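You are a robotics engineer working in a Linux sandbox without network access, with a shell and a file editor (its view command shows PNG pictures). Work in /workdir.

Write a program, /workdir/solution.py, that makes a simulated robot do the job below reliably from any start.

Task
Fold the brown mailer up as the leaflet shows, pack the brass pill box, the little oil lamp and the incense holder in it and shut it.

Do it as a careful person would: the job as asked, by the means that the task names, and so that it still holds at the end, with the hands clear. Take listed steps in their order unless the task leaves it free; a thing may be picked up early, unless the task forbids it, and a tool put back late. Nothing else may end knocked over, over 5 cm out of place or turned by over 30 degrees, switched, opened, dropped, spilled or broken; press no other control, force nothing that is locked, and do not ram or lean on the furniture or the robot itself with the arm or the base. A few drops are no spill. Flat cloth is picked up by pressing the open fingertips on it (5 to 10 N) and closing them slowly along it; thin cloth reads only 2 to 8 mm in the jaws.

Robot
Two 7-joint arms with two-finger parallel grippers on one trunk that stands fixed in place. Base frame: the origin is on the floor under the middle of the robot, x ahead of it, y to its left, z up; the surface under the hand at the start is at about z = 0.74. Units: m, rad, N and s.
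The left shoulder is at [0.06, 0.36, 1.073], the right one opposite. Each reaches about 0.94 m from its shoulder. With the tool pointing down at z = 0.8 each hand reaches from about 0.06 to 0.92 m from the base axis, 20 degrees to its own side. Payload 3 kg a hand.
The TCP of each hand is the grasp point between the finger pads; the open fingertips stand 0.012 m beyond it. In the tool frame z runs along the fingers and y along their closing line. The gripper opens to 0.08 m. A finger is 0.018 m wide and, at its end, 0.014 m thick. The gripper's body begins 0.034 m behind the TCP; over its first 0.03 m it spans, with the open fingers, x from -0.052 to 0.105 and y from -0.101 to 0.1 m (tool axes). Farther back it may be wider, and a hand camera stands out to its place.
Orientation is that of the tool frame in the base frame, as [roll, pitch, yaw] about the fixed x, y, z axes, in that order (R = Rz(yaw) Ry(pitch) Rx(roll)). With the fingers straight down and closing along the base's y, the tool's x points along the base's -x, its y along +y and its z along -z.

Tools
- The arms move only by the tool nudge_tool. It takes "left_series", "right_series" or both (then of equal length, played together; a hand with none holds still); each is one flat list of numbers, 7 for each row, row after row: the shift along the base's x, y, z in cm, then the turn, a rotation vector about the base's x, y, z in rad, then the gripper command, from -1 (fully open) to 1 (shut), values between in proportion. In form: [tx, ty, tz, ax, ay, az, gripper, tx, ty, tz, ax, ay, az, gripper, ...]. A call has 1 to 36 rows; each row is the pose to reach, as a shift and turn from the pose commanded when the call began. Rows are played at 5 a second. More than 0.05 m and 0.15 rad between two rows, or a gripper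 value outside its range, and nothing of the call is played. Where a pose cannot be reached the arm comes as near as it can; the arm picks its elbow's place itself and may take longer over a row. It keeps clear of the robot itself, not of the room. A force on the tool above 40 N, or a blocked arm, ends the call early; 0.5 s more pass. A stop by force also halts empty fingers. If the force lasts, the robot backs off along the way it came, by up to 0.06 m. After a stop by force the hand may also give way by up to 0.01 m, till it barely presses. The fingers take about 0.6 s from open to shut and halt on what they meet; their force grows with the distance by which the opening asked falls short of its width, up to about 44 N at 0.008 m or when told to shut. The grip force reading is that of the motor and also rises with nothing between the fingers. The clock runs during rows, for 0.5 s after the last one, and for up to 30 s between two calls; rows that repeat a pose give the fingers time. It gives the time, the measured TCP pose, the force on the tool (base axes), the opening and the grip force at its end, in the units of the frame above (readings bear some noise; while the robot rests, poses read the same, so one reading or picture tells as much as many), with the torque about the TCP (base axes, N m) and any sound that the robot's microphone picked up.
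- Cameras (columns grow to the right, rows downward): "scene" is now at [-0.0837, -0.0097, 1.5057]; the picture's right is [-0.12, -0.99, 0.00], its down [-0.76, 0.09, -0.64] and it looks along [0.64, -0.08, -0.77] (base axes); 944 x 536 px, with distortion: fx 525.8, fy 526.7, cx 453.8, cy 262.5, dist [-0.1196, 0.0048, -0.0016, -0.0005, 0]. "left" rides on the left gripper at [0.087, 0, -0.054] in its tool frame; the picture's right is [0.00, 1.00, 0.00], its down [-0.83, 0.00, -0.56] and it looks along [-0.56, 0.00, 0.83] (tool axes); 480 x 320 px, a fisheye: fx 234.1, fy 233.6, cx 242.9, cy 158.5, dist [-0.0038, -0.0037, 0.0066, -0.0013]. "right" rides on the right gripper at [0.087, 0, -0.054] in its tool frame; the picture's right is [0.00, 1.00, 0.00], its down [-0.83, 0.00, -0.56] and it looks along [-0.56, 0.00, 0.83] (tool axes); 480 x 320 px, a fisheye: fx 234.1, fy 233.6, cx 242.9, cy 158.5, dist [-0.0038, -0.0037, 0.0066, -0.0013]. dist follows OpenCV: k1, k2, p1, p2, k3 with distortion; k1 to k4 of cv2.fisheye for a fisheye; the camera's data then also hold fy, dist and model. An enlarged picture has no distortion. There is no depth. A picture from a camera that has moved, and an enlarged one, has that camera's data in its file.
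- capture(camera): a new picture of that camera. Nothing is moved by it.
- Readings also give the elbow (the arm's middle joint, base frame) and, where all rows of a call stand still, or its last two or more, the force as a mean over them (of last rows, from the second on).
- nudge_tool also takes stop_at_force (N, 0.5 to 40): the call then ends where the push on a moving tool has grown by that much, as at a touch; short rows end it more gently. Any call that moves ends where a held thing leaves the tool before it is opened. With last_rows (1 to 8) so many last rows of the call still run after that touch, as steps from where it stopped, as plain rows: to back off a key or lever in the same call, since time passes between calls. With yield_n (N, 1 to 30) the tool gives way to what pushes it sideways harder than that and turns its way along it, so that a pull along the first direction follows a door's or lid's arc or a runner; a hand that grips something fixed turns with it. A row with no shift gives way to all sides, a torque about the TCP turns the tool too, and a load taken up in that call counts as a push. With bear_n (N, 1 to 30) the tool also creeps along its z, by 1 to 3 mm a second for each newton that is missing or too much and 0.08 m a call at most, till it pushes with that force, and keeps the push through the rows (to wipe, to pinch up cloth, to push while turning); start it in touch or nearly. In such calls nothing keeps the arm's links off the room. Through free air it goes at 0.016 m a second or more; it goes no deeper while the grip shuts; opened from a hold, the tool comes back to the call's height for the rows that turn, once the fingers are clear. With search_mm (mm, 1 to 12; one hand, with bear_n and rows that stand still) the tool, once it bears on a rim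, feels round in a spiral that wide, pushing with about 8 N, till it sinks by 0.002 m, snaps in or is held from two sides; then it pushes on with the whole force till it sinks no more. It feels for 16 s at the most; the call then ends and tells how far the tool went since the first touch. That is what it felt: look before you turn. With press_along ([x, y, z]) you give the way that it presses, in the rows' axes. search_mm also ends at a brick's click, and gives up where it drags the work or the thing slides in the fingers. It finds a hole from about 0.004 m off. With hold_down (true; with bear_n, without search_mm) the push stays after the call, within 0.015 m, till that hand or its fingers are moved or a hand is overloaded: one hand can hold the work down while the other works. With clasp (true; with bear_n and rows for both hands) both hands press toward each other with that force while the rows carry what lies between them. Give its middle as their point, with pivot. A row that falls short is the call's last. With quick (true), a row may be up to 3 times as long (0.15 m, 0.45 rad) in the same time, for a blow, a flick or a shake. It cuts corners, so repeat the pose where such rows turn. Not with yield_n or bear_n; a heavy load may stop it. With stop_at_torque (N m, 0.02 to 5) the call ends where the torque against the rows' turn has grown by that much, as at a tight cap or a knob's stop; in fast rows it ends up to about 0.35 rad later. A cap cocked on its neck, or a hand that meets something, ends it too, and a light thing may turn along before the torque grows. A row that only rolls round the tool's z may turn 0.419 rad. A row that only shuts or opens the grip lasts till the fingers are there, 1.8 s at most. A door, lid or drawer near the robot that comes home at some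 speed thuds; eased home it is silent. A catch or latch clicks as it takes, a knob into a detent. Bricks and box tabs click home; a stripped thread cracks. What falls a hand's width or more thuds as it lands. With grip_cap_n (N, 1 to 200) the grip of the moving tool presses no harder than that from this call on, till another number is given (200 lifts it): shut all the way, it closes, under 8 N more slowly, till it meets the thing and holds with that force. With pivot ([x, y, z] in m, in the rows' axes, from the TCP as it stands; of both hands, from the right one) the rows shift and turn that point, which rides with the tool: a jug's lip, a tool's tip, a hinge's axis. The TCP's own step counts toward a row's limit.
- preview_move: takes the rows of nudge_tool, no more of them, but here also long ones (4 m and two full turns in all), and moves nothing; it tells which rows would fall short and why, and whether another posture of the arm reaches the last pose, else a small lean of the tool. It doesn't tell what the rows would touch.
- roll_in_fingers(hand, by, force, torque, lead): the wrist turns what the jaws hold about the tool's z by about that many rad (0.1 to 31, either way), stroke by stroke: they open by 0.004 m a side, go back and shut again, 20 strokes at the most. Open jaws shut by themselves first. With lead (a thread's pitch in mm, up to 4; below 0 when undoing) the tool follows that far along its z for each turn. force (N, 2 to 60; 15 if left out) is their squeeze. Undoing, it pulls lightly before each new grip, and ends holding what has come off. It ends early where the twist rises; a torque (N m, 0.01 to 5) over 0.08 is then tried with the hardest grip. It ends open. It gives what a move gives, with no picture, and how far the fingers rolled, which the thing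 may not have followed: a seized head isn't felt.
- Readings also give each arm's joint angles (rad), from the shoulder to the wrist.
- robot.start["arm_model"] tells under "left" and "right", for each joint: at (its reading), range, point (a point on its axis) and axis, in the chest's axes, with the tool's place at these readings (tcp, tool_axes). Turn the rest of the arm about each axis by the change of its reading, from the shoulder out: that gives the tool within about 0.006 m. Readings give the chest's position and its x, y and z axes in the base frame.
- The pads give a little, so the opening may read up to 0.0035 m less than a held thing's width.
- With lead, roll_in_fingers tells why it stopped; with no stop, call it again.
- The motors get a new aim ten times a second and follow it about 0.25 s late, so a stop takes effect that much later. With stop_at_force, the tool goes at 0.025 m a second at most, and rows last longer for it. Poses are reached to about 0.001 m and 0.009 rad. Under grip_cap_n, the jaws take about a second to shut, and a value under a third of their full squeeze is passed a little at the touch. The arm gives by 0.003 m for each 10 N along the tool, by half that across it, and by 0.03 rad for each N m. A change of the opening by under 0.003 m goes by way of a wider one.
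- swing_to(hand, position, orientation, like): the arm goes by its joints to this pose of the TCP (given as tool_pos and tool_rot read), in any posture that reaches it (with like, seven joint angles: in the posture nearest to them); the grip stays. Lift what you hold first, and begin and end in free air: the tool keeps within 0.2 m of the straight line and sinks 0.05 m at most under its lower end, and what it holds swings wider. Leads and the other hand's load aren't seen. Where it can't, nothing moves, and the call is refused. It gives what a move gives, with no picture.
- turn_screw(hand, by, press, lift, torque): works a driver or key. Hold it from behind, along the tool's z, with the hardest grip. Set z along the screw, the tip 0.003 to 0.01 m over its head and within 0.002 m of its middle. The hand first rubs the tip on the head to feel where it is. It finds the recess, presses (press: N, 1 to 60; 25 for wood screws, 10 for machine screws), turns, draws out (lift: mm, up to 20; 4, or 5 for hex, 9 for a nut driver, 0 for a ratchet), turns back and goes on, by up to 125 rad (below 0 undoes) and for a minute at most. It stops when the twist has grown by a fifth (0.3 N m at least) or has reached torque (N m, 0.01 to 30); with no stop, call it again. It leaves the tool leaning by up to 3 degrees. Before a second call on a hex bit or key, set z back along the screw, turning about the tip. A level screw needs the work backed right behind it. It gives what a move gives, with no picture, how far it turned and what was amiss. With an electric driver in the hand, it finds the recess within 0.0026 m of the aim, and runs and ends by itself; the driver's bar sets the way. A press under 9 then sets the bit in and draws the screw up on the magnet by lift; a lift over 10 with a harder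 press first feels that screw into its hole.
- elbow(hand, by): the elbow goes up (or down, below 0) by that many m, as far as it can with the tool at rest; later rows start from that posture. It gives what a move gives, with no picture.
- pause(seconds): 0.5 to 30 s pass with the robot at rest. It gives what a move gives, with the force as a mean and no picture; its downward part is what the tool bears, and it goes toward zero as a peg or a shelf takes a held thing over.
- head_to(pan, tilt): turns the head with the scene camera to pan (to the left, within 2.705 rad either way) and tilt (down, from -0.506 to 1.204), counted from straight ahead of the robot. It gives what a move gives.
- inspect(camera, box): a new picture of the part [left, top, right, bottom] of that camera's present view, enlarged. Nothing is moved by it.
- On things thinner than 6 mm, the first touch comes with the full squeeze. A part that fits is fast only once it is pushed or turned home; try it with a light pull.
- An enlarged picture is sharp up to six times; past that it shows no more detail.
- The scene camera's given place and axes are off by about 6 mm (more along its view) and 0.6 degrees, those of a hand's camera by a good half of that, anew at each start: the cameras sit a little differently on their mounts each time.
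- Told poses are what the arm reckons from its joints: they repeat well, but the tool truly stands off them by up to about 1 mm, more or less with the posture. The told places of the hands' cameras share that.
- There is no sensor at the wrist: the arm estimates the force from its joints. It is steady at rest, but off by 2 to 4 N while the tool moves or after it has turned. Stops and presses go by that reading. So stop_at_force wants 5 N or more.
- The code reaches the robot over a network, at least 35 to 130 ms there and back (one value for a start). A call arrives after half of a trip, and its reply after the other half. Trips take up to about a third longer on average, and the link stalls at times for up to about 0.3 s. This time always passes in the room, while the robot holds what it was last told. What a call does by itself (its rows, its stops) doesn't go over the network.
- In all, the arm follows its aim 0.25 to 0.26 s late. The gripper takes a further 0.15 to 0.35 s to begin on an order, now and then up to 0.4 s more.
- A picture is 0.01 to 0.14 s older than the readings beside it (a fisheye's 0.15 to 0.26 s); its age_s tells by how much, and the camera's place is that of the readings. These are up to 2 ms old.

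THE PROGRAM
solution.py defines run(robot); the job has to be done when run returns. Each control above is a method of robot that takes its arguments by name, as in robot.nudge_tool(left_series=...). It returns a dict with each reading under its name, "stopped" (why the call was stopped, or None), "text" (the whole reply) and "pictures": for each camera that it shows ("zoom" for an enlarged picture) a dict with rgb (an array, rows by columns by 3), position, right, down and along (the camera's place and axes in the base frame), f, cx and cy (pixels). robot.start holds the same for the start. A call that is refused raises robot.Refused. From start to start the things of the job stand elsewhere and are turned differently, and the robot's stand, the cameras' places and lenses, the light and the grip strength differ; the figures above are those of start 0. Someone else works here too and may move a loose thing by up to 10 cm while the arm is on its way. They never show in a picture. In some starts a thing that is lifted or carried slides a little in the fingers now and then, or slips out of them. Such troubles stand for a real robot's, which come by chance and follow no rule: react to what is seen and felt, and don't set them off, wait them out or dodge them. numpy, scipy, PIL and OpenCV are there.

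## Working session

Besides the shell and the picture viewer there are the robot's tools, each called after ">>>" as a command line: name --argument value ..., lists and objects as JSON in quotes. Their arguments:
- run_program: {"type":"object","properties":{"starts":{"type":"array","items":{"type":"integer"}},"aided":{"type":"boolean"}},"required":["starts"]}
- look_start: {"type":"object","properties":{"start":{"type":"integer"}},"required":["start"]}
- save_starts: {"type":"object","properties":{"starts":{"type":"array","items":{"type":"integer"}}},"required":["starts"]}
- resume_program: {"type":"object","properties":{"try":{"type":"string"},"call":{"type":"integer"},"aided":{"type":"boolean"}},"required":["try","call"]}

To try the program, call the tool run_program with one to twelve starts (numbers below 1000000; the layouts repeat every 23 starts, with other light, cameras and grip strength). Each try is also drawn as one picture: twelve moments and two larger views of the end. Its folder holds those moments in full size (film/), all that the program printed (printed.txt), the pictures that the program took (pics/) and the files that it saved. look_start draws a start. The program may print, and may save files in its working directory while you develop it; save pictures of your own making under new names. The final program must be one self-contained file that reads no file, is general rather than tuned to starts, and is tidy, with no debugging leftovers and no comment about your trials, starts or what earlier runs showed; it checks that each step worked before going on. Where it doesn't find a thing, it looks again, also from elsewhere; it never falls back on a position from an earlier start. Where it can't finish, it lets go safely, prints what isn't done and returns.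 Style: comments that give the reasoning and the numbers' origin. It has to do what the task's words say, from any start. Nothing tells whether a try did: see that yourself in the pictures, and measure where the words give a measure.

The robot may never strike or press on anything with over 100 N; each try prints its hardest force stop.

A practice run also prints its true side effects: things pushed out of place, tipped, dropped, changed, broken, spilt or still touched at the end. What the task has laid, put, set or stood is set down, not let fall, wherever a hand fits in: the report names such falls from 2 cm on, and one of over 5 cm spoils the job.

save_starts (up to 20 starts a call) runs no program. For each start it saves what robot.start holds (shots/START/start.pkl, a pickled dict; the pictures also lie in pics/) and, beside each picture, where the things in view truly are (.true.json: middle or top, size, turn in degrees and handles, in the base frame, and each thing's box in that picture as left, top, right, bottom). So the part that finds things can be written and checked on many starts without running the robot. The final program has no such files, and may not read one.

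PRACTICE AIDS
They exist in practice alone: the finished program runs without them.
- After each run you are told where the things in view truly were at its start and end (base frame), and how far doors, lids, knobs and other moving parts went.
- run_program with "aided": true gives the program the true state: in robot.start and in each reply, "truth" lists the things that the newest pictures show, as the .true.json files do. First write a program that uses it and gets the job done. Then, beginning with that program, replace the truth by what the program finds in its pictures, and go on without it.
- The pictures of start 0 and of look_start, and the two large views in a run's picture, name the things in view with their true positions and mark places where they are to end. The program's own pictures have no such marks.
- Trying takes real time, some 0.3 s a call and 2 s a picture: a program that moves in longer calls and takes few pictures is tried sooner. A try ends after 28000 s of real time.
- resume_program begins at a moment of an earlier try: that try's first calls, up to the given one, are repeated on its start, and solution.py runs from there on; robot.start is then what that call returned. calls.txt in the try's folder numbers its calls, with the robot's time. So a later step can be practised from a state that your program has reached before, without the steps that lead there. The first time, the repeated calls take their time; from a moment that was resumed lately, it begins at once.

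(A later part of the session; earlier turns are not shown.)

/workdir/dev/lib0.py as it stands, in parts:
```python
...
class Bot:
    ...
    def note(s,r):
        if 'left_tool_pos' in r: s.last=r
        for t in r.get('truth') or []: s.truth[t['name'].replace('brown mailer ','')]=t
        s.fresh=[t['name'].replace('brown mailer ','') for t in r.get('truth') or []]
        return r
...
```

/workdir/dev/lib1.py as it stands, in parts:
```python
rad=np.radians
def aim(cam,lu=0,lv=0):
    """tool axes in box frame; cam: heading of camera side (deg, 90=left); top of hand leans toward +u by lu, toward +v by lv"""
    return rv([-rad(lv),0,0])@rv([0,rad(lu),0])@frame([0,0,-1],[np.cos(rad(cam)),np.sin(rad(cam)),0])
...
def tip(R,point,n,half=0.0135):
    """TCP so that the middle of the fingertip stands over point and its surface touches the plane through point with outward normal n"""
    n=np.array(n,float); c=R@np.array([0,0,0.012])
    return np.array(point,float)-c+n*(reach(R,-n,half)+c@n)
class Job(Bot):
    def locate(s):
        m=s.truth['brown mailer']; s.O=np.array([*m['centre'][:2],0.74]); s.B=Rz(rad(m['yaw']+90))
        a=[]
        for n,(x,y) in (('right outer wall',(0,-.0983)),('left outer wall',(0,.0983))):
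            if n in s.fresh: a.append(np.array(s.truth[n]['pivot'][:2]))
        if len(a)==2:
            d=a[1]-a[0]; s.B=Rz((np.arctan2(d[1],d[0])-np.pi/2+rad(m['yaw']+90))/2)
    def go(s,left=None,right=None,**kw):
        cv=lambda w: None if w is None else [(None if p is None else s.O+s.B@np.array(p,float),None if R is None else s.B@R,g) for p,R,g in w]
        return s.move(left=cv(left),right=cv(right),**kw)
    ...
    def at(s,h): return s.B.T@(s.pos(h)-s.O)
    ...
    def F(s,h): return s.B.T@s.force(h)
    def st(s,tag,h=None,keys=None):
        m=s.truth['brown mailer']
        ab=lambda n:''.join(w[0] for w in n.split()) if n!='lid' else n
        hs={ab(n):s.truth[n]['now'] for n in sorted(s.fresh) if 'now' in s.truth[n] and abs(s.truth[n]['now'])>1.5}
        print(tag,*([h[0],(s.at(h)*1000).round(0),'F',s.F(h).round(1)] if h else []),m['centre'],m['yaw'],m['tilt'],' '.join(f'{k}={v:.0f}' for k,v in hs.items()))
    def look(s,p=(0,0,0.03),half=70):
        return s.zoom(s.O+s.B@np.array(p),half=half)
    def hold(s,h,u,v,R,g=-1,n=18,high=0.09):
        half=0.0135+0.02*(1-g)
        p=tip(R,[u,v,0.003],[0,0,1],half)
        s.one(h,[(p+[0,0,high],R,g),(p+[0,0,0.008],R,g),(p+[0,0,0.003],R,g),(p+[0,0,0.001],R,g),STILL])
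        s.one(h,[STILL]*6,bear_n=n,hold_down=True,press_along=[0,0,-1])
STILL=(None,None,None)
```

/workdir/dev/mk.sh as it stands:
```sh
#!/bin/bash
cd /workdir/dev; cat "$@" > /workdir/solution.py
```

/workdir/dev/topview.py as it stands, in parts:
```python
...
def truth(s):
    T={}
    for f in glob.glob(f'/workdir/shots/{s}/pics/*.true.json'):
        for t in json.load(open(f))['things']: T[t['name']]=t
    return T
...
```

```bash
cd /workdir; ls dev; cat dev/lib0.py dev/lib1.py
```

```text
e1.py
e2.py
e3.py
e4.py
e5.py
e6.py
e7.py
kin.py
lib0.py
lib1.py
mk.sh
mont.py
t.py
topview.py
import numpy as np, cv2, json, time
from scipy.spatial.transform import Rotation as Rot
np.set_printoptions(precision=4, suppress=True, linewidth=200)
HANDS=('left','right')
def Rz(a): return Rot.from_rotvec([0,0,a]).as_matrix()
def rv(v): return Rot.from_rotvec(np.array(v,float)).as_matrix()
DOWN=np.diag([-1.,1,-1])
def frame(z,x):
    z=np.array(z,float); z/=np.linalg.norm(z); x=np.array(x,float); x=x-z*(x@z); x/=np.linalg.norm(x)
    return np.c_[x,np.cross(z,x),z]
class Bot:
    def __init__(s,robot):
        s.r=robot; s.last=robot.start; s.p={}; s.R={}; s.g={}
        s.truth={}
        for h in HANDS:
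            s.sync(h); s.g[h]=float(np.clip(1-2*s.last[h+'_gripper_width']/0.08,-1,1))
            if s.last[h+'_gripper_force']>10: s.g[h]=1.
        s.note(robot.start)
    def note(s,r):
        if 'left_tool_pos' in r: s.last=r
        for t in r.get('truth') or []: s.truth[t['name'].replace('brown mailer ','')]=t
        s.fresh=[t['name'].replace('brown mailer ','') for t in r.get('truth') or []]
        return r
    def pos(s,h): return np.array(s.last[h+'_tool_pos'])
    def rot(s,h): return Rot.from_euler('xyz',s.last[h+'_tool_rot']).as_matrix()
    def force(s,h): return np.array(s.last.get(h+'_mean force',s.last[h+'_contact_force']))
    def sync(s,h): s.p[h]=s.pos(h); s.R[h]=s.rot(h)
    def move(s,left=None,right=None,step=0.03,turn=0.12,**kw):
        """left/right: list of (p,R,g) way points (None keeps)."""
        W={h:w for h,w in (('left',left),('right',right)) if w is not None}
        n=max(len(w) for w in W.values())
        cur={h:(s.p[h],s.R[h],s.g[h]) for h in W}; rows={h:[] for h in W}
        for i in range(n):
            nx={}
            for h,w in W.items():
                q=w[min(i,len(w)-1)]
                nx[h]=tuple(c if v is None else (np.array(v,float) if k<2 else v) for k,(v,c) in enumerate(zip(q,cur[h])))
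            m=1
            for h in W:
                m=max(m,int(np.ceil(np.linalg.norm(nx[h][0]-cur[h][0])/step-1e-6)),int(np.ceil(Rot.from_matrix(nx[h][1]@cur[h][1].T).magnitude()/turn-1e-6)))
            for h in W:
                d=Rot.from_matrix(nx[h][1]@cur[h][1].T).as_rotvec()
                for k in range(1,m+1):
                    t=k/m; rows[h].append((cur[h][0]+t*(nx[h][0]-cur[h][0]),rv(d*t)@cur[h][1],cur[h][2]+t*(nx[h][2]-cur[h][2])))
            cur=nx
        N=len(next(iter(rows.values())))
        for a in range(0,N,36):
            args={}
            for h in W:
                args[h+'_series']=[float(v) for p,R,g in rows[h][a:a+36] for v in (*((p-s.p[h])*100),*Rot.from_matrix(R@s.R[h].T).as_rotvec(),g)]
            r=s.note(s.r.nudge_tool(**args,**kw))
            for h in W: s.p[h],s.R[h],s.g[h]=rows[h][a:a+36][-1]
            if r['stopped'] or 'bear_n' in kw:
                for h in W: s.sync(h)
            if 'out of reach' in r['text']:
                raise RuntimeError([l[:250] for l in r['text'].split('\n') if 'out of reach' in l or 'joint angles' in l or 'tool_pos' in l])
            if r['stopped']:
                print('STOPPED',r['stopped'][:70]); return r
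        for h in W:
            e=s.pos(h)-s.p[h]; ea=Rot.from_matrix(s.rot(h)@s.R[h].T).magnitude()
            if np.linalg.norm(e)>0.005 or ea>0.04: print('SHORT',h,e,round(ea,3))
        return r
    def show(s,tag='',hands=HANDS):
        print(tag,'t=%.1f'%s.last['time'],*[f"| {h[0]} p{s.pos(h)} e{((s.pos(h)-s.p[h])*1000).round(1)} F{s.force(h).round(1)} w{s.last[h+'_gripper_width']}" for h in hands])
    def hinges(s,tag=''):
        m=s.truth['brown mailer']
        print(tag,'   box',m['centre'],m['yaw'],m['tilt'],{''.join(w[0] for w in n.split())if n!='lid' else 'lid':s.truth[n]['now'] for n in sorted(s.fresh) if 'now' in s.truth[n]})
    def cap(s,c='scene'): return s.note(s.r.capture(camera=c))['pictures'][c]
    def zoom(s,P,half=70,cam='scene',pic=None):
        pic=pic or s.last_pic
        u,v=project(pic,np.array(P))[0]
        H,W=pic['rgb'].shape[:2]
        hw=half*W/H
        u=np.clip(u,hw,W-hw); v=np.clip(v,half,H-half)
        return s.note(s.r.inspect(camera=cam,box=[int(u-hw),int(v-half),int(u+hw),int(v+half)]))['pictures']['zoom']
def project(pic,P):
    P=np.atleast_2d(P)-np.array(pic['position'])
    c=P@np.array([pic['right'],pic['down'],pic['along']]).T
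    x,y=c[:,0]/c[:,2],c[:,1]/c[:,2]
    m=pic.get('model')
    if m=='fisheye':
        r=np.hypot(c[:,0],c[:,1])+1e-12; th=np.arctan2(r,c[:,2]); k=pic['dist']
        td=th*(1+k[0]*th**2+k[1]*th**4+k[2]*th**6+k[3]*th**8); x,y=c[:,0]/r*td,c[:,1]/r*td
    elif m:
        k1,k2,p1,p2,k3=pic['dist']; r2=x*x+y*y; f=1+k1*r2+k2*r2**2+k3*r2**3
        x,y=x*f+2*p1*x*y+p2*(r2+2*x*x),y*f+p1*(r2+2*y*y)+2*p2*x*y
    return np.c_[pic['f']*x+pic['cx'],pic.get('fy',pic['f'])*y+pic['cy']]
def box_pose(b):
    m=b.truth['brown mailer']; a=np.radians(m['yaw']+90)
    if 'left wall top' in b.truth and 'right wall top' in b.truth and abs(b.truth['left outer wall']['now'] if 'left outer wall' in b.truth else 0)<1:
        d=np.array(b.truth['left wall top']['pivot'])-np.array(b.truth['right wall top']['pivot']); a2=np.arctan2(d[1],d[0])-np.pi/2
        if abs(a2-a)<0.012: a=a2
    return np.array([*m['centre'][:2],0.74]),Rz(a)
rad=np.radians
def aim(cam,lu=0,lv=0):
    """tool axes in box frame; cam: heading of camera side (deg, 90=left); top of hand leans toward +u by lu, toward +v by lv"""
    return rv([-rad(lv),0,0])@rv([0,rad(lu),0])@frame([0,0,-1],[np.cos(rad(cam)),np.sin(rad(cam)),0])
def reach(R,n,half=0.0135):
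    """how far the fingertips stand out from the TCP along unit n (same axes as R)"""
    m=R.T@np.array(n,float)
    return abs(m[0])*0.009+abs(m[1])*half+(m[2]*0.012 if m[2]>0 else -m[2]*0.006)
def tip(R,point,n,half=0.0135):
    """TCP so that the middle of the fingertip stands over point and its surface touches the plane through point with outward normal n"""
    n=np.array(n,float); c=R@np.array([0,0,0.012])
    return np.array(point,float)-c+n*(reach(R,-n,half)+c@n)
class Job(Bot):
    def locate(s):
        m=s.truth['brown mailer']; s.O=np.array([*m['centre'][:2],0.74]); s.B=Rz(rad(m['yaw']+90))
        a=[]
        for n,(x,y) in (('right outer wall',(0,-.0983)),('left outer wall',(0,.0983))):
            if n in s.fresh: a.append(np.array(s.truth[n]['pivot'][:2]))
        if len(a)==2:
            d=a[1]-a[0]; s.B=Rz((np.arctan2(d[1],d[0])-np.pi/2+rad(m['yaw']+90))/2)
    def go(s,left=None,right=None,**kw):
        cv=lambda w: None if w is None else [(None if p is None else s.O+s.B@np.array(p,float),None if R is None else s.B@R,g) for p,R,g in w]
        return s.move(left=cv(left),right=cv(right),**kw)
    def one(s,h,w,**kw): return s.go(**{h:w},**kw)
    def at(s,h): return s.B.T@(s.pos(h)-s.O)
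    def cmd(s,h): return s.B.T@(s.p[h]-s.O)
    def ori(s,h): return s.B.T@s.R[h]
    def F(s,h): return s.B.T@s.force(h)
    def st(s,tag,h=None,keys=None):
        m=s.truth['brown mailer']
        ab=lambda n:''.join(w[0] for w in n.split()) if n!='lid' else n
        hs={ab(n):s.truth[n]['now'] for n in sorted(s.fresh) if 'now' in s.truth[n] and abs(s.truth[n]['now'])>1.5}
        print(tag,*([h[0],(s.at(h)*1000).round(0),'F',s.F(h).round(1)] if h else []),m['centre'],m['yaw'],m['tilt'],' '.join(f'{k}={v:.0f}' for k,v in hs.items()))
    def look(s,p=(0,0,0.03),half=70):
        return s.zoom(s.O+s.B@np.array(p),half=half)
    def hold(s,h,u,v,R,g=-1,n=18,high=0.09):
        half=0.0135+0.02*(1-g)
        p=tip(R,[u,v,0.003],[0,0,1],half)
        s.one(h,[(p+[0,0,high],R,g),(p+[0,0,0.008],R,g),(p+[0,0,0.003],R,g),(p+[0,0,0.001],R,g),STILL])
        s.one(h,[STILL]*6,bear_n=n,hold_down=True,press_along=[0,0,-1])
STILL=(None,None,None)
```

```bash
cd /workdir; cat dev/e6.py; echo ------; cat dev/e7.py; ls runs; cat dev/mont.py
```

```text
def run(robot):
    b=Job(robot); b.last_pic=robot.start['pictures']['scene']; b.locate()
    RL=aim(90,0,30); RR=aim(-90,0,-30)
    b.go(left=[([0.05,0.12,0.2],RL,-1)],right=[([-0.1,-0.12,0.2],RR,1)])
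    b.hold('left',0.035,0.025,RL); b.st('hold','left')
    V=-0.03; H=-0.0565; L=0.063
    p0=tip(RR,[H-L-0.0135,V,0.0],[0,0,1])
    b.go(right=[(p0+[-0.005,0,0.05],RR,1),(p0+[-0.005,0,0.004],RR,1),(p0+[-0.005,0,0],RR,1),STILL])
    def arc(a,press):
        d=np.interp(a,[35,80],[0,0.009]); a=rad(a)
        if a<=np.pi/2: e=np.array([L-L*np.cos(a)-0.0015*np.sin(a),0,0.0015+L*np.sin(a)-0.0015*np.cos(a)-d])
        else: e=np.array([L-(L-d)*np.cos(a)-0.0015*np.sin(a),0,0.0015+(L-d)*np.sin(a)-0.0015*np.cos(a)])
        return (p0+e+[press,0,0],None,None)
    pr=lambda a: np.interp(a,[25,70],[0.007,0.003])
    b.go(right=[arc(0,0.007)]*3,step=0.003); b.st('press','right')
    cur=0
    for t in (20,45,70):
        b.go(right=[arc(a,pr(a)) for a in np.linspace(cur,t,9)[1:]]); b.st('a%d'%t,'right'); cur=t
        if b.truth['front wall']['now']<5: return
    b.go(right=[arc(a,0) for a in np.linspace(cur,25,9)[1:]]); b.st('back','right')
    b.go(left=[(b.at('left')+[0,0,0.02],None,None)])
    b.hold('left',0.125,0.025,RL,high=0.02); b.st('hold','left')
    cur=25
    for t in (115,130,145,160,172):
        b.go(right=[arc(a,0.003) for a in np.linspace(cur,t,20)[1:]]); b.st('a%d'%t,'right')
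        b.go(right=[arc(a,0) for a in np.linspace(t,45,12)[1:]]); b.st(' back'); cur=45
    b.note(robot.pause(seconds=20)); b.st('wait'); b.look()
------
def run(robot):
    b=Job(robot); b.last_pic=robot.start['pictures']['scene']; b.locate()
    RL=aim(90,0,30); RR=aim(-90,0,-30)
    b.go(left=[([0.05,0.12,0.2],RL,-1)],right=[([-0.1,-0.12,0.2],RR,1)])
    def both(t): print(t,'L',(b.at('left')*1000).round(1),b.F('left').round(1),'R',(b.at('right')*1000).round(1),b.F('right').round(1),b.truth['brown mailer']['centre'][:2],b.truth['front wall']['now'])
    b.hold('left',0.08,0.02,RL); both('hold')
    print([l for l in b.last['text'].split('\n') if not l.startswith(('left','right','chest','head','time'))])
    b.note(robot.pause(seconds=3)); both('pause')
    V=-0.026; H=-0.0565; L=0.063
    p=tip(RR,[H-L-0.0135-0.003,V,0.0003],[0,0,1])
    b.go(right=[(p+[0,0,0.05],RR,1),(p+[0,0,0.004],RR,1)]); both('above')
    b.go(right=[(p,RR,1)]*3); both('down')
    for k in range(1,8):
        b.go(right=[(p+[0.0015*k,0,0],RR,1)]*4); both('push')
    for k in range(1,6):
        a=rad(3*k*(1+k/5))
        b.go(right=[(p+[0.0105+L*(1-np.cos(a)),0,L*np.sin(a)],RR,1)]*3,step=0.002); both('up%.0f'%np.degrees(a))
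003_start9
004_start9
005_start14
006_start14
007_start14
008_start14
009_start14
010_start9
011_start9
012_start9
013_start14
014_start14
015_start14
016_start14
import sys,glob,cv2,numpy as np
# mont.py run [cols] [width] [filter...]  -> pics/m.png
run=glob.glob(f'/workdir/runs/{sys.argv[1]}*')[0]; cols=int(sys.argv[2]) if len(sys.argv)>2 else 3; W=int(sys.argv[3]) if len(sys.argv)>3 else 600
flt=sys.argv[4:]
fs=sorted(glob.glob(run+'/pics/*.png'))
if flt==['film']: fs=sorted(glob.glob(run+'/film/*.png'))
elif flt: fs=[f for f in fs if any(x in f.split('/')[-1] for x in flt)]
else: fs=[f for f in fs if '/000_' not in f]
H=int(W*536/944); ims=[]
for f in fs:
    im=cv2.imread(f); s=min(W/im.shape[1],H/im.shape[0]); im=cv2.resize(im,None,fx=s,fy=s,interpolation=cv2.INTER_AREA if s<1 else cv2.INTER_CUBIC)
    c=np.zeros((H,W,3),np.uint8); c[:im.shape[0],:im.shape[1]]=im[:H,:W]
    cv2.putText(c,f.split('/')[-1][:-4],(4,16),0,0.55,(0,255,255),2); ims.append(c)
while len(ims)%cols: ims.append(np.zeros((H,W,3),np.uint8))
cv2.imwrite('/workdir/pics/m.png',np.vstack([np.hstack(ims[i:i+cols]) for i in range(0,len(ims),cols)])); print(len(fs))
```

View /workdir/start0/pics/000_scene.png

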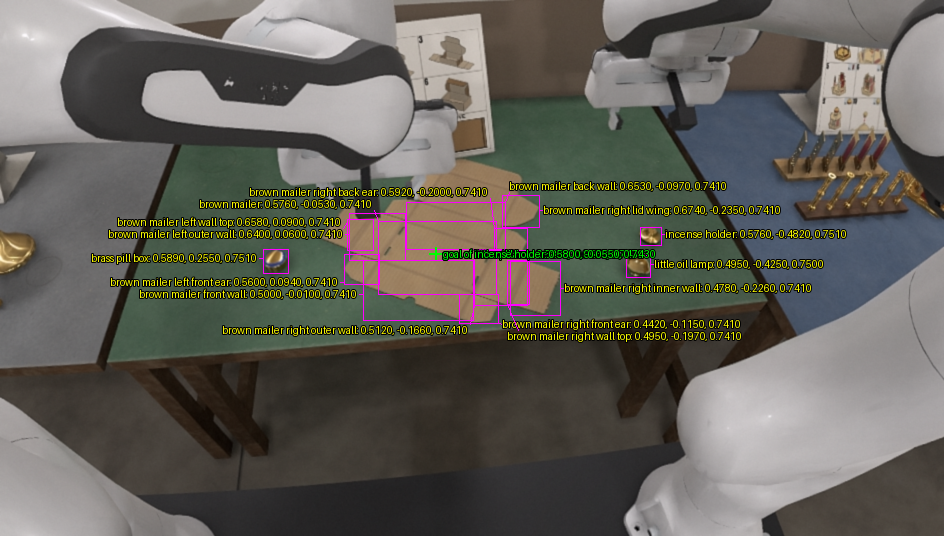

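```bash
cd /workdir/dev; cat > e6.py <<'EOF'
def run(robot):
    b=Job(robot); b.last_pic=robot.start['pictures']['scene']; b.locate()
    RL=aim(90,0,30); RR=aim(-90,0,-30)
    b.go(left=[([0.05,0.12,0.2],RL,-1)],right=[([-0.1,-0.12,0.2],RR,1)])
    def both(t): print(t,'L',(b.at('left')*1000).round(1),b.F('left').round(1),'R',(b.at('right')*1000).round(1),b.F('right').round(1),b.truth['brown mailer']['centre'][:2],b.truth['brown mailer']['tilt'],b.truth['front wall']['now'])
    b.hold('left',0.045,0.025,RL,n=15); both('hold')
    V=-0.03; H=-0.0565; L=0.063
    p0=tip(RR,[H-L-0.0135,V,0.0003],[0,0,1])
    b.go(right=[(p0+[-0.003,0,0.05],RR,1),(p0+[-0.003,0,0.004],RR,1),(p0+[-0.003,0,0],RR,1),STILL])
    def arc(a,press):
        d=np.interp(a,[35,80],[0,0.009]); a=rad(a)
        if a<=np.pi/2: e=np.array([L-L*np.cos(a)-0.0015*np.sin(a),0,0.0015+L*np.sin(a)-0.0015*np.cos(a)-d])
        else: e=np.array([L-(L-d)*np.cos(a)-0.0015*np.sin(a),0,0.0015+(L-d)*np.sin(a)-0.0015*np.cos(a)])
        return (p0+e+[press,0,0],None,None)
    pr=lambda a: np.interp(a,[25,70],[0.007,0.003])
    for k in range(1,8):
        b.go(right=[arc(0,0.0015*k-0.0035)]*2)
        if k>3: both('push')
    cur=0
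    for t in (8,20,45,70):
        b.go(right=[arc(a,pr(a)) for a in np.linspace(cur,t,9)[1:]]); both('a%d'%t); cur=t
        if b.truth['front wall']['now']<3: return
    b.go(right=[arc(a,0) for a in np.linspace(cur,25,9)[1:]]); b.st('back','right')
    b.go(left=[(b.at('left')+[0,0,0.02],None,None)])
    b.hold('left',0.125,0.025,RL,high=0.02,n=15); both('hold')
    cur=25
    for t in (115,130,145,160,172):
        b.go(right=[arc(a,0.003) for a in np.linspace(cur,t,20)[1:]]); both('a%d'%t)
        b.go(right=[arc(a,0) for a in np.linspace(t,45,12)[1:]]); b.st(' back'); cur=45
    b.note(robot.pause(seconds=20)); b.st('wait'); b.look()
EOF
./mk.sh lib0.py lib1.py e6.py
```

```text
(no output)
```

>>> run_program --starts '[14]' --aided true

```text
start 14: the program ran to its end; ended at 22 s after 13 calls; force stops 0; side effects: mailer is still touched; mailer back is still touched; picture: runs/017_start14/film.png
truly, at the start (base frame, m): brown mailer middle [0.55, -0.095, 0.741], turned -91.0 degrees; brass pill box middle [0.497, 0.211, 0.751], turned 107.0 degrees; brown mailer inside top [0.554, -0.095, 0.743], turned -91.0 degrees; little oil lamp middle [0.605, -0.428, 0.75], turned -88.0 degrees; incense holder middle [0.764, -0.279, 0.751], turned 145.0 degrees; brown mailer right inner wall middle [0.546, -0.294, 0.741], turned to 0.0 degrees (shut 90.0, open 0.0); brown mailer left front ear middle [0.465, 0.027, 0.741], turned to -0.0 degrees (shut 90.0, open 0.0); brown mailer right wall top middle [0.547, -0.259, 0.741], turned to 0.0 degrees (shut 90.0, open 0.0); brown mailer front wall middle [0.462, -0.093, 0.741], turned to -0.0 degrees (shut 90.0, open 0.0); brown mailer left outer wall middle [0.552, 0.035, 0.741],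 turned to -0.0 degrees (shut 90.0, open 0.0); brown mailer left wall top middle [0.553, 0.07, 0.741], turned to 0.0 degrees (shut 90.0, open 0.0); brown mailer left inner wall middle [0.553, 0.105, 0.741], turned to 0.0 degrees (shut 90.0, open 0.0); brown mailer right outer wall middle [0.547, -0.224, 0.741], turned to -0.0 degrees (shut 90.0, open 0.0); brown mailer right front ear middle [0.461, -0.213, 0.741], turned to -0.0 degrees (shut 90.0, open 0.0); brown mailer right back ear middle [0.634, -0.216, 0.741], turned to 0.0 degrees (shut 90.0, open 0.0); brown mailer left back ear middle [0.638, 0.024, 0.741], turned to 0.0 degrees (shut 90.0, open 0.0)
truly, at the end (base frame, m): brown mailer middle [0.554, -0.094, 0.741], turned -90.0 degrees; brass pill box middle [0.497, 0.211, 0.751], turned 107.0 degrees; brown mailer inside top [0.558, -0.094, 0.743], turned -90.0 degrees; little oil lamp middle [0.605, -0.428, 0.75], turned -88.0 degrees; incense holder middle [0.764, -0.279, 0.751], turned 145.0 degrees; brown mailer back wall middle [0.642, -0.095, 0.741], turned to -0.0 degrees (shut 90.0, open 0.0); brown mailer front wall middle [0.467, -0.094, 0.741], turned to -0.0 degrees (shut 90.0, open 0.0); brown mailer left back ear middle [0.642, 0.025, 0.742], turned to 0.1 degrees (shut 90.0, open 0.0); brown mailer right front ear middle [0.467, -0.214, 0.742], turned to 0.0 degrees (shut 90.0, open 0.0); brown mailer left outer wall middle [0.555, 0.036, 0.742], turned to 0.0 degrees (shut 90.0, open 0.0); brown mailer lid middle [0.729, -0.096, 0.742], turned to 0.0 degrees (shut 90.0, open 0.0); brown mailer left wall top middle [0.556, 0.071, 0.742], turned to -0.0 degrees (shut 90.0, open 0.0); brown mailer left lid wing middle [0.73, 0.015, 0.742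], turned to 0.0 degrees (shut 90.0, open 0.0); brown mailer right back ear middle [0.64, -0.215, 0.742], turned to 0.0 degrees (shut 90.0, open 0.0); brown mailer left front ear middle [0.469, 0.026, 0.742], turned to 0.0 degrees (shut 90.0, open 0.0); brown mailer right outer wall middle [0.553, -0.224, 0.742], turned to 0.1 degrees (shut 90.0, open 0.0)
truly, parts that move: brown mailer right inner wall turns from 90 (shut) to 0 (open) degrees: 0 at the start, 0 to 0 on the way, 0 at the end; brown mailer left front ear turns from 90 (shut) to 0 (open) degrees: -0 at the start, -0 to -0 on the way, 0 at the end; brown mailer right wall top turns from 90 (shut) to 0 (open) degrees: 0 at the start, 0 to 0 on the way, 0 at the end; brown mailer front wall turns from 90 (shut) to 0 (open) degrees: -0 at the start, -0 to 6.9 on the way, -0 at the end; brown mailer left outer wall turns from 90 (shut) to 0 (open) degrees: -0 at the start, -0 to -0 on the way, 0 at the end; brown mailer left wall top turns from 90 (shut) to 0 (open) degrees: 0 at the start, 0 to 0 on the way, -0 at the end; brown mailer left inner wall turns from 90 (shut) to 0 (open) degrees: 0 at the start, 0 to 0 on the way, -0 at the end; brown mailer right outer wall turns from 90 (shut) to 0 (open) degrees: -0 at the start, -0 to 0.1 on the way, 0.1 at the end
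hold L [45.5 30.8 18.2] [-6.5  2.8 13. ] R [-100.4 -120.   200.2] [2.1 2.4 0.8] [0.55, -0.095] 0 0.0
push L [46.2 30.9 18.1] [-4.   1.  15.5] R [-131.9  -36.1   15.5] [0.1 3.4 3.2] [0.551, -0.095] 0 0.0
push L [47.2 30.7 18.1] [-2.5 -1.1 14.7] R [-130.4  -36.1   15.4] [-2.1  2.2  3.1] [0.552, -0.095] 0 -0.0
push L [47.6 30.8 18.1] [-1.3  0.1 14.1] R [-129.4  -36.2   15.5] [-3.4  1.3  3. ] [0.553, -0.095] 0 -0.0
push L [47.9 31.3 18.2] [-0.2 -0.1 13.6] R [-128.9  -36.3   15.5] [-3.9  1.2  3.2] [0.553, -0.094] 0 -0.0
a8 L [47.8 31.7 18.1] [-0.2  1.1 14.2] R [-127.3  -36.3   23.1] [ 0.  -0.6  0.9] [0.554, -0.094] 0 6.9
a20 L [47.8 31.7 18.1] [-0.4  1.  14.2] R [-122.8  -35.3   37.2] [2.7 1.9 2.9] [0.554, -0.094] 0 -0.0
```

```bash
cd /workdir/dev; cat > e6.py <<'EOF'
def run(robot):
    b=Job(robot); b.last_pic=robot.start['pictures']['scene']; b.locate()
    RL=aim(90,0,30); RR=aim(-90,-5,-30)
    b.go(left=[([0.05,0.12,0.2],RL,-1)],right=[([-0.1,-0.12,0.2],RR,-1)])
    def both(t): print(t,'L',(b.at('left')*1000).round(1),b.F('left').round(1),'R',(b.at('right')*1000).round(1),b.F('right').round(1),b.truth['brown mailer']['centre'][:2],b.truth['brown mailer']['tilt'],b.truth['front wall']['now'])
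    b.hold('left',0.045,0.03,RL,n=16); both('hold')
    V=-0.03; H=-0.0565; L=0.063
    # pad-edge of the near finger
    y=RR[:,1]*np.sign(RR[0,1])
    low=min((RR@np.array([sx*0.009,sy*0.0535,0.012]))[2] for sx in (-1,1) for sy in (-1,1))
    p0=np.array([H-L,V,0])+y*0.04-RR[:,2]*0.012; p0[2]=-low+0.0002
    b.go(right=[(p0+[-0.003,0,0.05],RR,-1),(p0+[-0.003,0,0.004],RR,-1),(p0+[-0.003,0,0],RR,-1),STILL])
    def arc(a,press):
        d=np.interp(a,[35,80],[0,0.009]); a=rad(a)
        if a<=np.pi/2: e=np.array([L-L*np.cos(a)-0.0015*np.sin(a),0,0.0015+L*np.sin(a)-0.0015*np.cos(a)-d])
        else: e=np.array([L-(L-d)*np.cos(a)-0.0015*np.sin(a),0,0.0015+(L-d)*np.sin(a)-0.0015*np.cos(a)])
        return (p0+e+[press,0,0],None,None)
    pr=lambda a: np.interp(a,[25,70],[0.007,0.003])
    for k in range(1,8):
        b.go(right=[arc(0,0.0015*k-0.0035)]*2)
        if k>3: both('push')
    cur=0
    for t in (8,20,45,70):
        b.go(right=[arc(a,pr(a)) for a in np.linspace(cur,t,9)[1:]]); both('a%d'%t); cur=t
        if b.truth['front wall']['now']<3: b.look((-0.1,0,0),40); return
    b.go(right=[arc(a,0) for a in np.linspace(cur,25,9)[1:]]); b.st('back','right')
    b.go(left=[(b.at('left')+[0,0,0.02],None,None)])
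    b.hold('left',0.125,0.03,RL,high=0.02,n=15); both('hold')
    cur=25
    for t in (115,130,145,160,172):
        b.go(right=[arc(a,0.003) for a in np.linspace(cur,t,20)[1:]]); both('a%d'%t)
        b.go(right=[arc(a,0) for a in np.linspace(t,45,12)[1:]]); b.st(' back'); cur=45
    b.note(robot.pause(seconds=20)); b.st('wait'); b.look()
EOF
./mk.sh lib0.py lib1.py e6.py
```

```text
(no output)
```

>>> run_program --starts '[14]' --aided true

```text
start 14: the program ran to its end; ended at 21 s after 13 calls; force stops 1, the hardest at 40 N; side effects: mailer is still touched; picture: runs/018_start14/film.png
truly, at the start (base frame, m): brown mailer middle [0.55, -0.095, 0.741], turned -91.0 degrees; brass pill box middle [0.497, 0.211, 0.751], turned 107.0 degrees; brown mailer inside top [0.554, -0.095, 0.743], turned -91.0 degrees; little oil lamp middle [0.605, -0.428, 0.75], turned -88.0 degrees; incense holder middle [0.764, -0.279, 0.751], turned 145.0 degrees; brown mailer right inner wall middle [0.546, -0.294, 0.741], turned to 0.0 degrees (shut 90.0, open 0.0); brown mailer left front ear middle [0.465, 0.027, 0.741], turned to -0.0 degrees (shut 90.0, open 0.0); brown mailer right wall top middle [0.547, -0.259, 0.741], turned to 0.0 degrees (shut 90.0, open 0.0); brown mailer front wall middle [0.462, -0.093, 0.741], turned to -0.0 degrees (shut 90.0, open 0.0); brown mailer left outer wall middle [0.552, 0.035, 0.741], turned to -0.0 degrees (shut 90.0, open 0.0); brown mailer left wall top middle [0.553, 0.07, 0.741], turned to 0.0 degrees (shut 90.0, open 0.0); brown mailer left inner wall middle [0.553, 0.105, 0.741], turned to 0.0 degrees (shut 90.0, open 0.0); brown mailer right outer wall middle [0.547, -0.224, 0.741], turned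 to -0.0 degrees (shut 90.0, open 0.0); brown mailer right front ear middle [0.461, -0.213, 0.741], turned to -0.0 degrees (shut 90.0, open 0.0); brown mailer right back ear middle [0.634, -0.216, 0.741], turned to 0.0 degrees (shut 90.0, open 0.0); brown mailer left back ear middle [0.638, 0.024, 0.741], turned to 0.0 degrees (shut 90.0, open 0.0)
truly, at the end (base frame, m): brown mailer middle [0.555, -0.096, 0.741], turned -89.0 degrees; brass pill box middle [0.497, 0.211, 0.751], turned 107.0 degrees; brown mailer inside top [0.559, -0.096, 0.743], turned -89.0 degrees; little oil lamp middle [0.605, -0.428, 0.75], turned -88.0 degrees; incense holder middle [0.764, -0.279, 0.751], turned 145.0 degrees; brown mailer front wall middle [0.467, -0.097, 0.742], turned to 0.1 degrees (shut 90.0, open 0.0); brown mailer back wall middle [0.643, -0.095, 0.741], turned to -0.0 degrees (shut 90.0, open 0.0); brown mailer right front ear middle [0.469, -0.217, 0.742], turned to 0.0 degrees (shut 90.0, open 0.0); brown mailer left back ear middle [0.641, 0.025, 0.742], turned to 0.1 degrees (shut 90.0, open 0.0); brown mailer left outer wall middle [0.554, 0.034, 0.742], turned to 0.0 degrees (shut 90.0, open 0.0); brown mailer right outer wall middle [0.556, -0.226, 0.742], turned to 0.0 degrees (shut 90.0, open 0.0); brown mailer lid middle [0.729, -0.094, 0.742], turned to 0.0 degrees (shut 90.0, open 0.0); brown mailer left wall top middle [0.553, 0.069, 0.742], turned to -0.0 degrees (shut 90.0, open 0.0); brown mailer left lid wing middle [0.729, 0.016, 0.742], turned to 0.0 degrees (shut 90.0, open 0.0); brown mailer right wall top middle [0.556, -0.261, 0.742], turned to 0.0 degrees (shut 90.0, open 0.0); brown mailer left front ear middle [0.467, 0.023, 0.742],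 turned to 0.0 degrees (shut 90.0, open 0.0)
truly, parts that move: brown mailer right inner wall turns from 90 (shut) to 0 (open) degrees: 0 at the start, 0 to 0 on the way, 0 at the end; brown mailer left front ear turns from 90 (shut) to 0 (open) degrees: -0 at the start, -0 to -0 on the way, 0 at the end; brown mailer right wall top turns from 90 (shut) to 0 (open) degrees: 0 at the start, 0 to 0 on the way, 0 at the end; brown mailer front wall turns from 90 (shut) to 0 (open) degrees: -0 at the start, -0 to 0.1 on the way, 0.1 at the end; brown mailer left outer wall turns from 90 (shut) to 0 (open) degrees: -0 at the start, -0 to -0 on the way, 0 at the end; brown mailer left wall top turns from 90 (shut) to 0 (open) degrees: 0 at the start, 0 to 0 on the way, -0 at the end; brown mailer left inner wall turns from 90 (shut) to 0 (open) degrees: 0 at the start, 0 to 0 on the way, -0 at the end; brown mailer right outer wall turns from 90 (shut) to 0 (open) degrees: -0 at the start, -0 to -0 on the way, 0 at the end
hold L [45.8 35.8 18. ] [-5.3  1.3 14.4] R [-100.7 -119.6  200.2] [3.  2.1 1.1] [0.55, -0.095] 0 0.0
push L [46.9 35.7 18.3] [-3.6 -0.9 15.3] R [-79.4 -37.8  19.4] [-0.4  3.8  2.2] [0.551, -0.095] 0 0.0
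push L [47.2 35.7 18.3] [-2.9 -0.2 15.1] R [-78.3 -37.2  18.9] [-2.2  2.2  1.6] [0.552, -0.095] 0 0.1
STOPPED stopped in row 2 (left hand): the force on the tool passed its limit a
push L [47.7 36.1 18.4] [-2.7 -1.   1.6] R [-76.3 -37.4  19.6] [2.8 1.4 2.5] [0.554, -0.096] 0 0.1
push L [47.6 36.1 18.4] [-1.5 -0.7  1.3] R [-74.8 -37.8  18.9] [3.3 0.7 3.4] [0.555, -0.096] 0 0.0
a8 L [47.6 36.1 18.4] [-1.7 -1.6  2. ] R [-74.1 -38.   26.8] [3.4 3.2 3. ] [0.555, -0.096] 0 0.1
```

```bash
cd /workdir/runs/018_start14; cut -c1-420 calls.txt | tail -9; ls; ls pics film; cat printed.txt | tail -3
```

```text
5 11.6 s nudge_tool
6 12.5 s nudge_tool
7 13.5 s nudge_tool
8 14.8 s nudge_tool
9 16.1 s nudge_tool
10 17.8 s nudge_tool
11 19.1 s nudge_tool
12 21.3 s nudge_tool
13 21.3 s inspect
calls.txt
film
film.png
pics
printed.txt
solution.py
film:
00_0s.png
01_0s.png
02_6s.png
03_6s.png
04_6s.png
05_12s.png
06_12s.png
07_18s.png
08_18s.png
09_18s.png
10_21s.png
11_21s.png

pics:
000_left.json
000_left.png
000_right.json
000_right.png
000_scene.json
000_scene.png
016_zoom.json
016_zoom.png
push L [47.7 36.1 18.4] [-2.7 -1.   1.6] R [-76.3 -37.4  19.6] [2.8 1.4 2.5] [0.554, -0.096] 0 0.1
push L [47.6 36.1 18.4] [-1.5 -0.7  1.3] R [-74.8 -37.8  18.9] [3.3 0.7 3.4] [0.555, -0.096] 0 0.0
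a8 L [47.6 36.1 18.4] [-1.7 -1.6  2. ] R [-74.1 -38.   26.8] [3.4 3.2 3. ] [0.555, -0.096] 0 0.1
```

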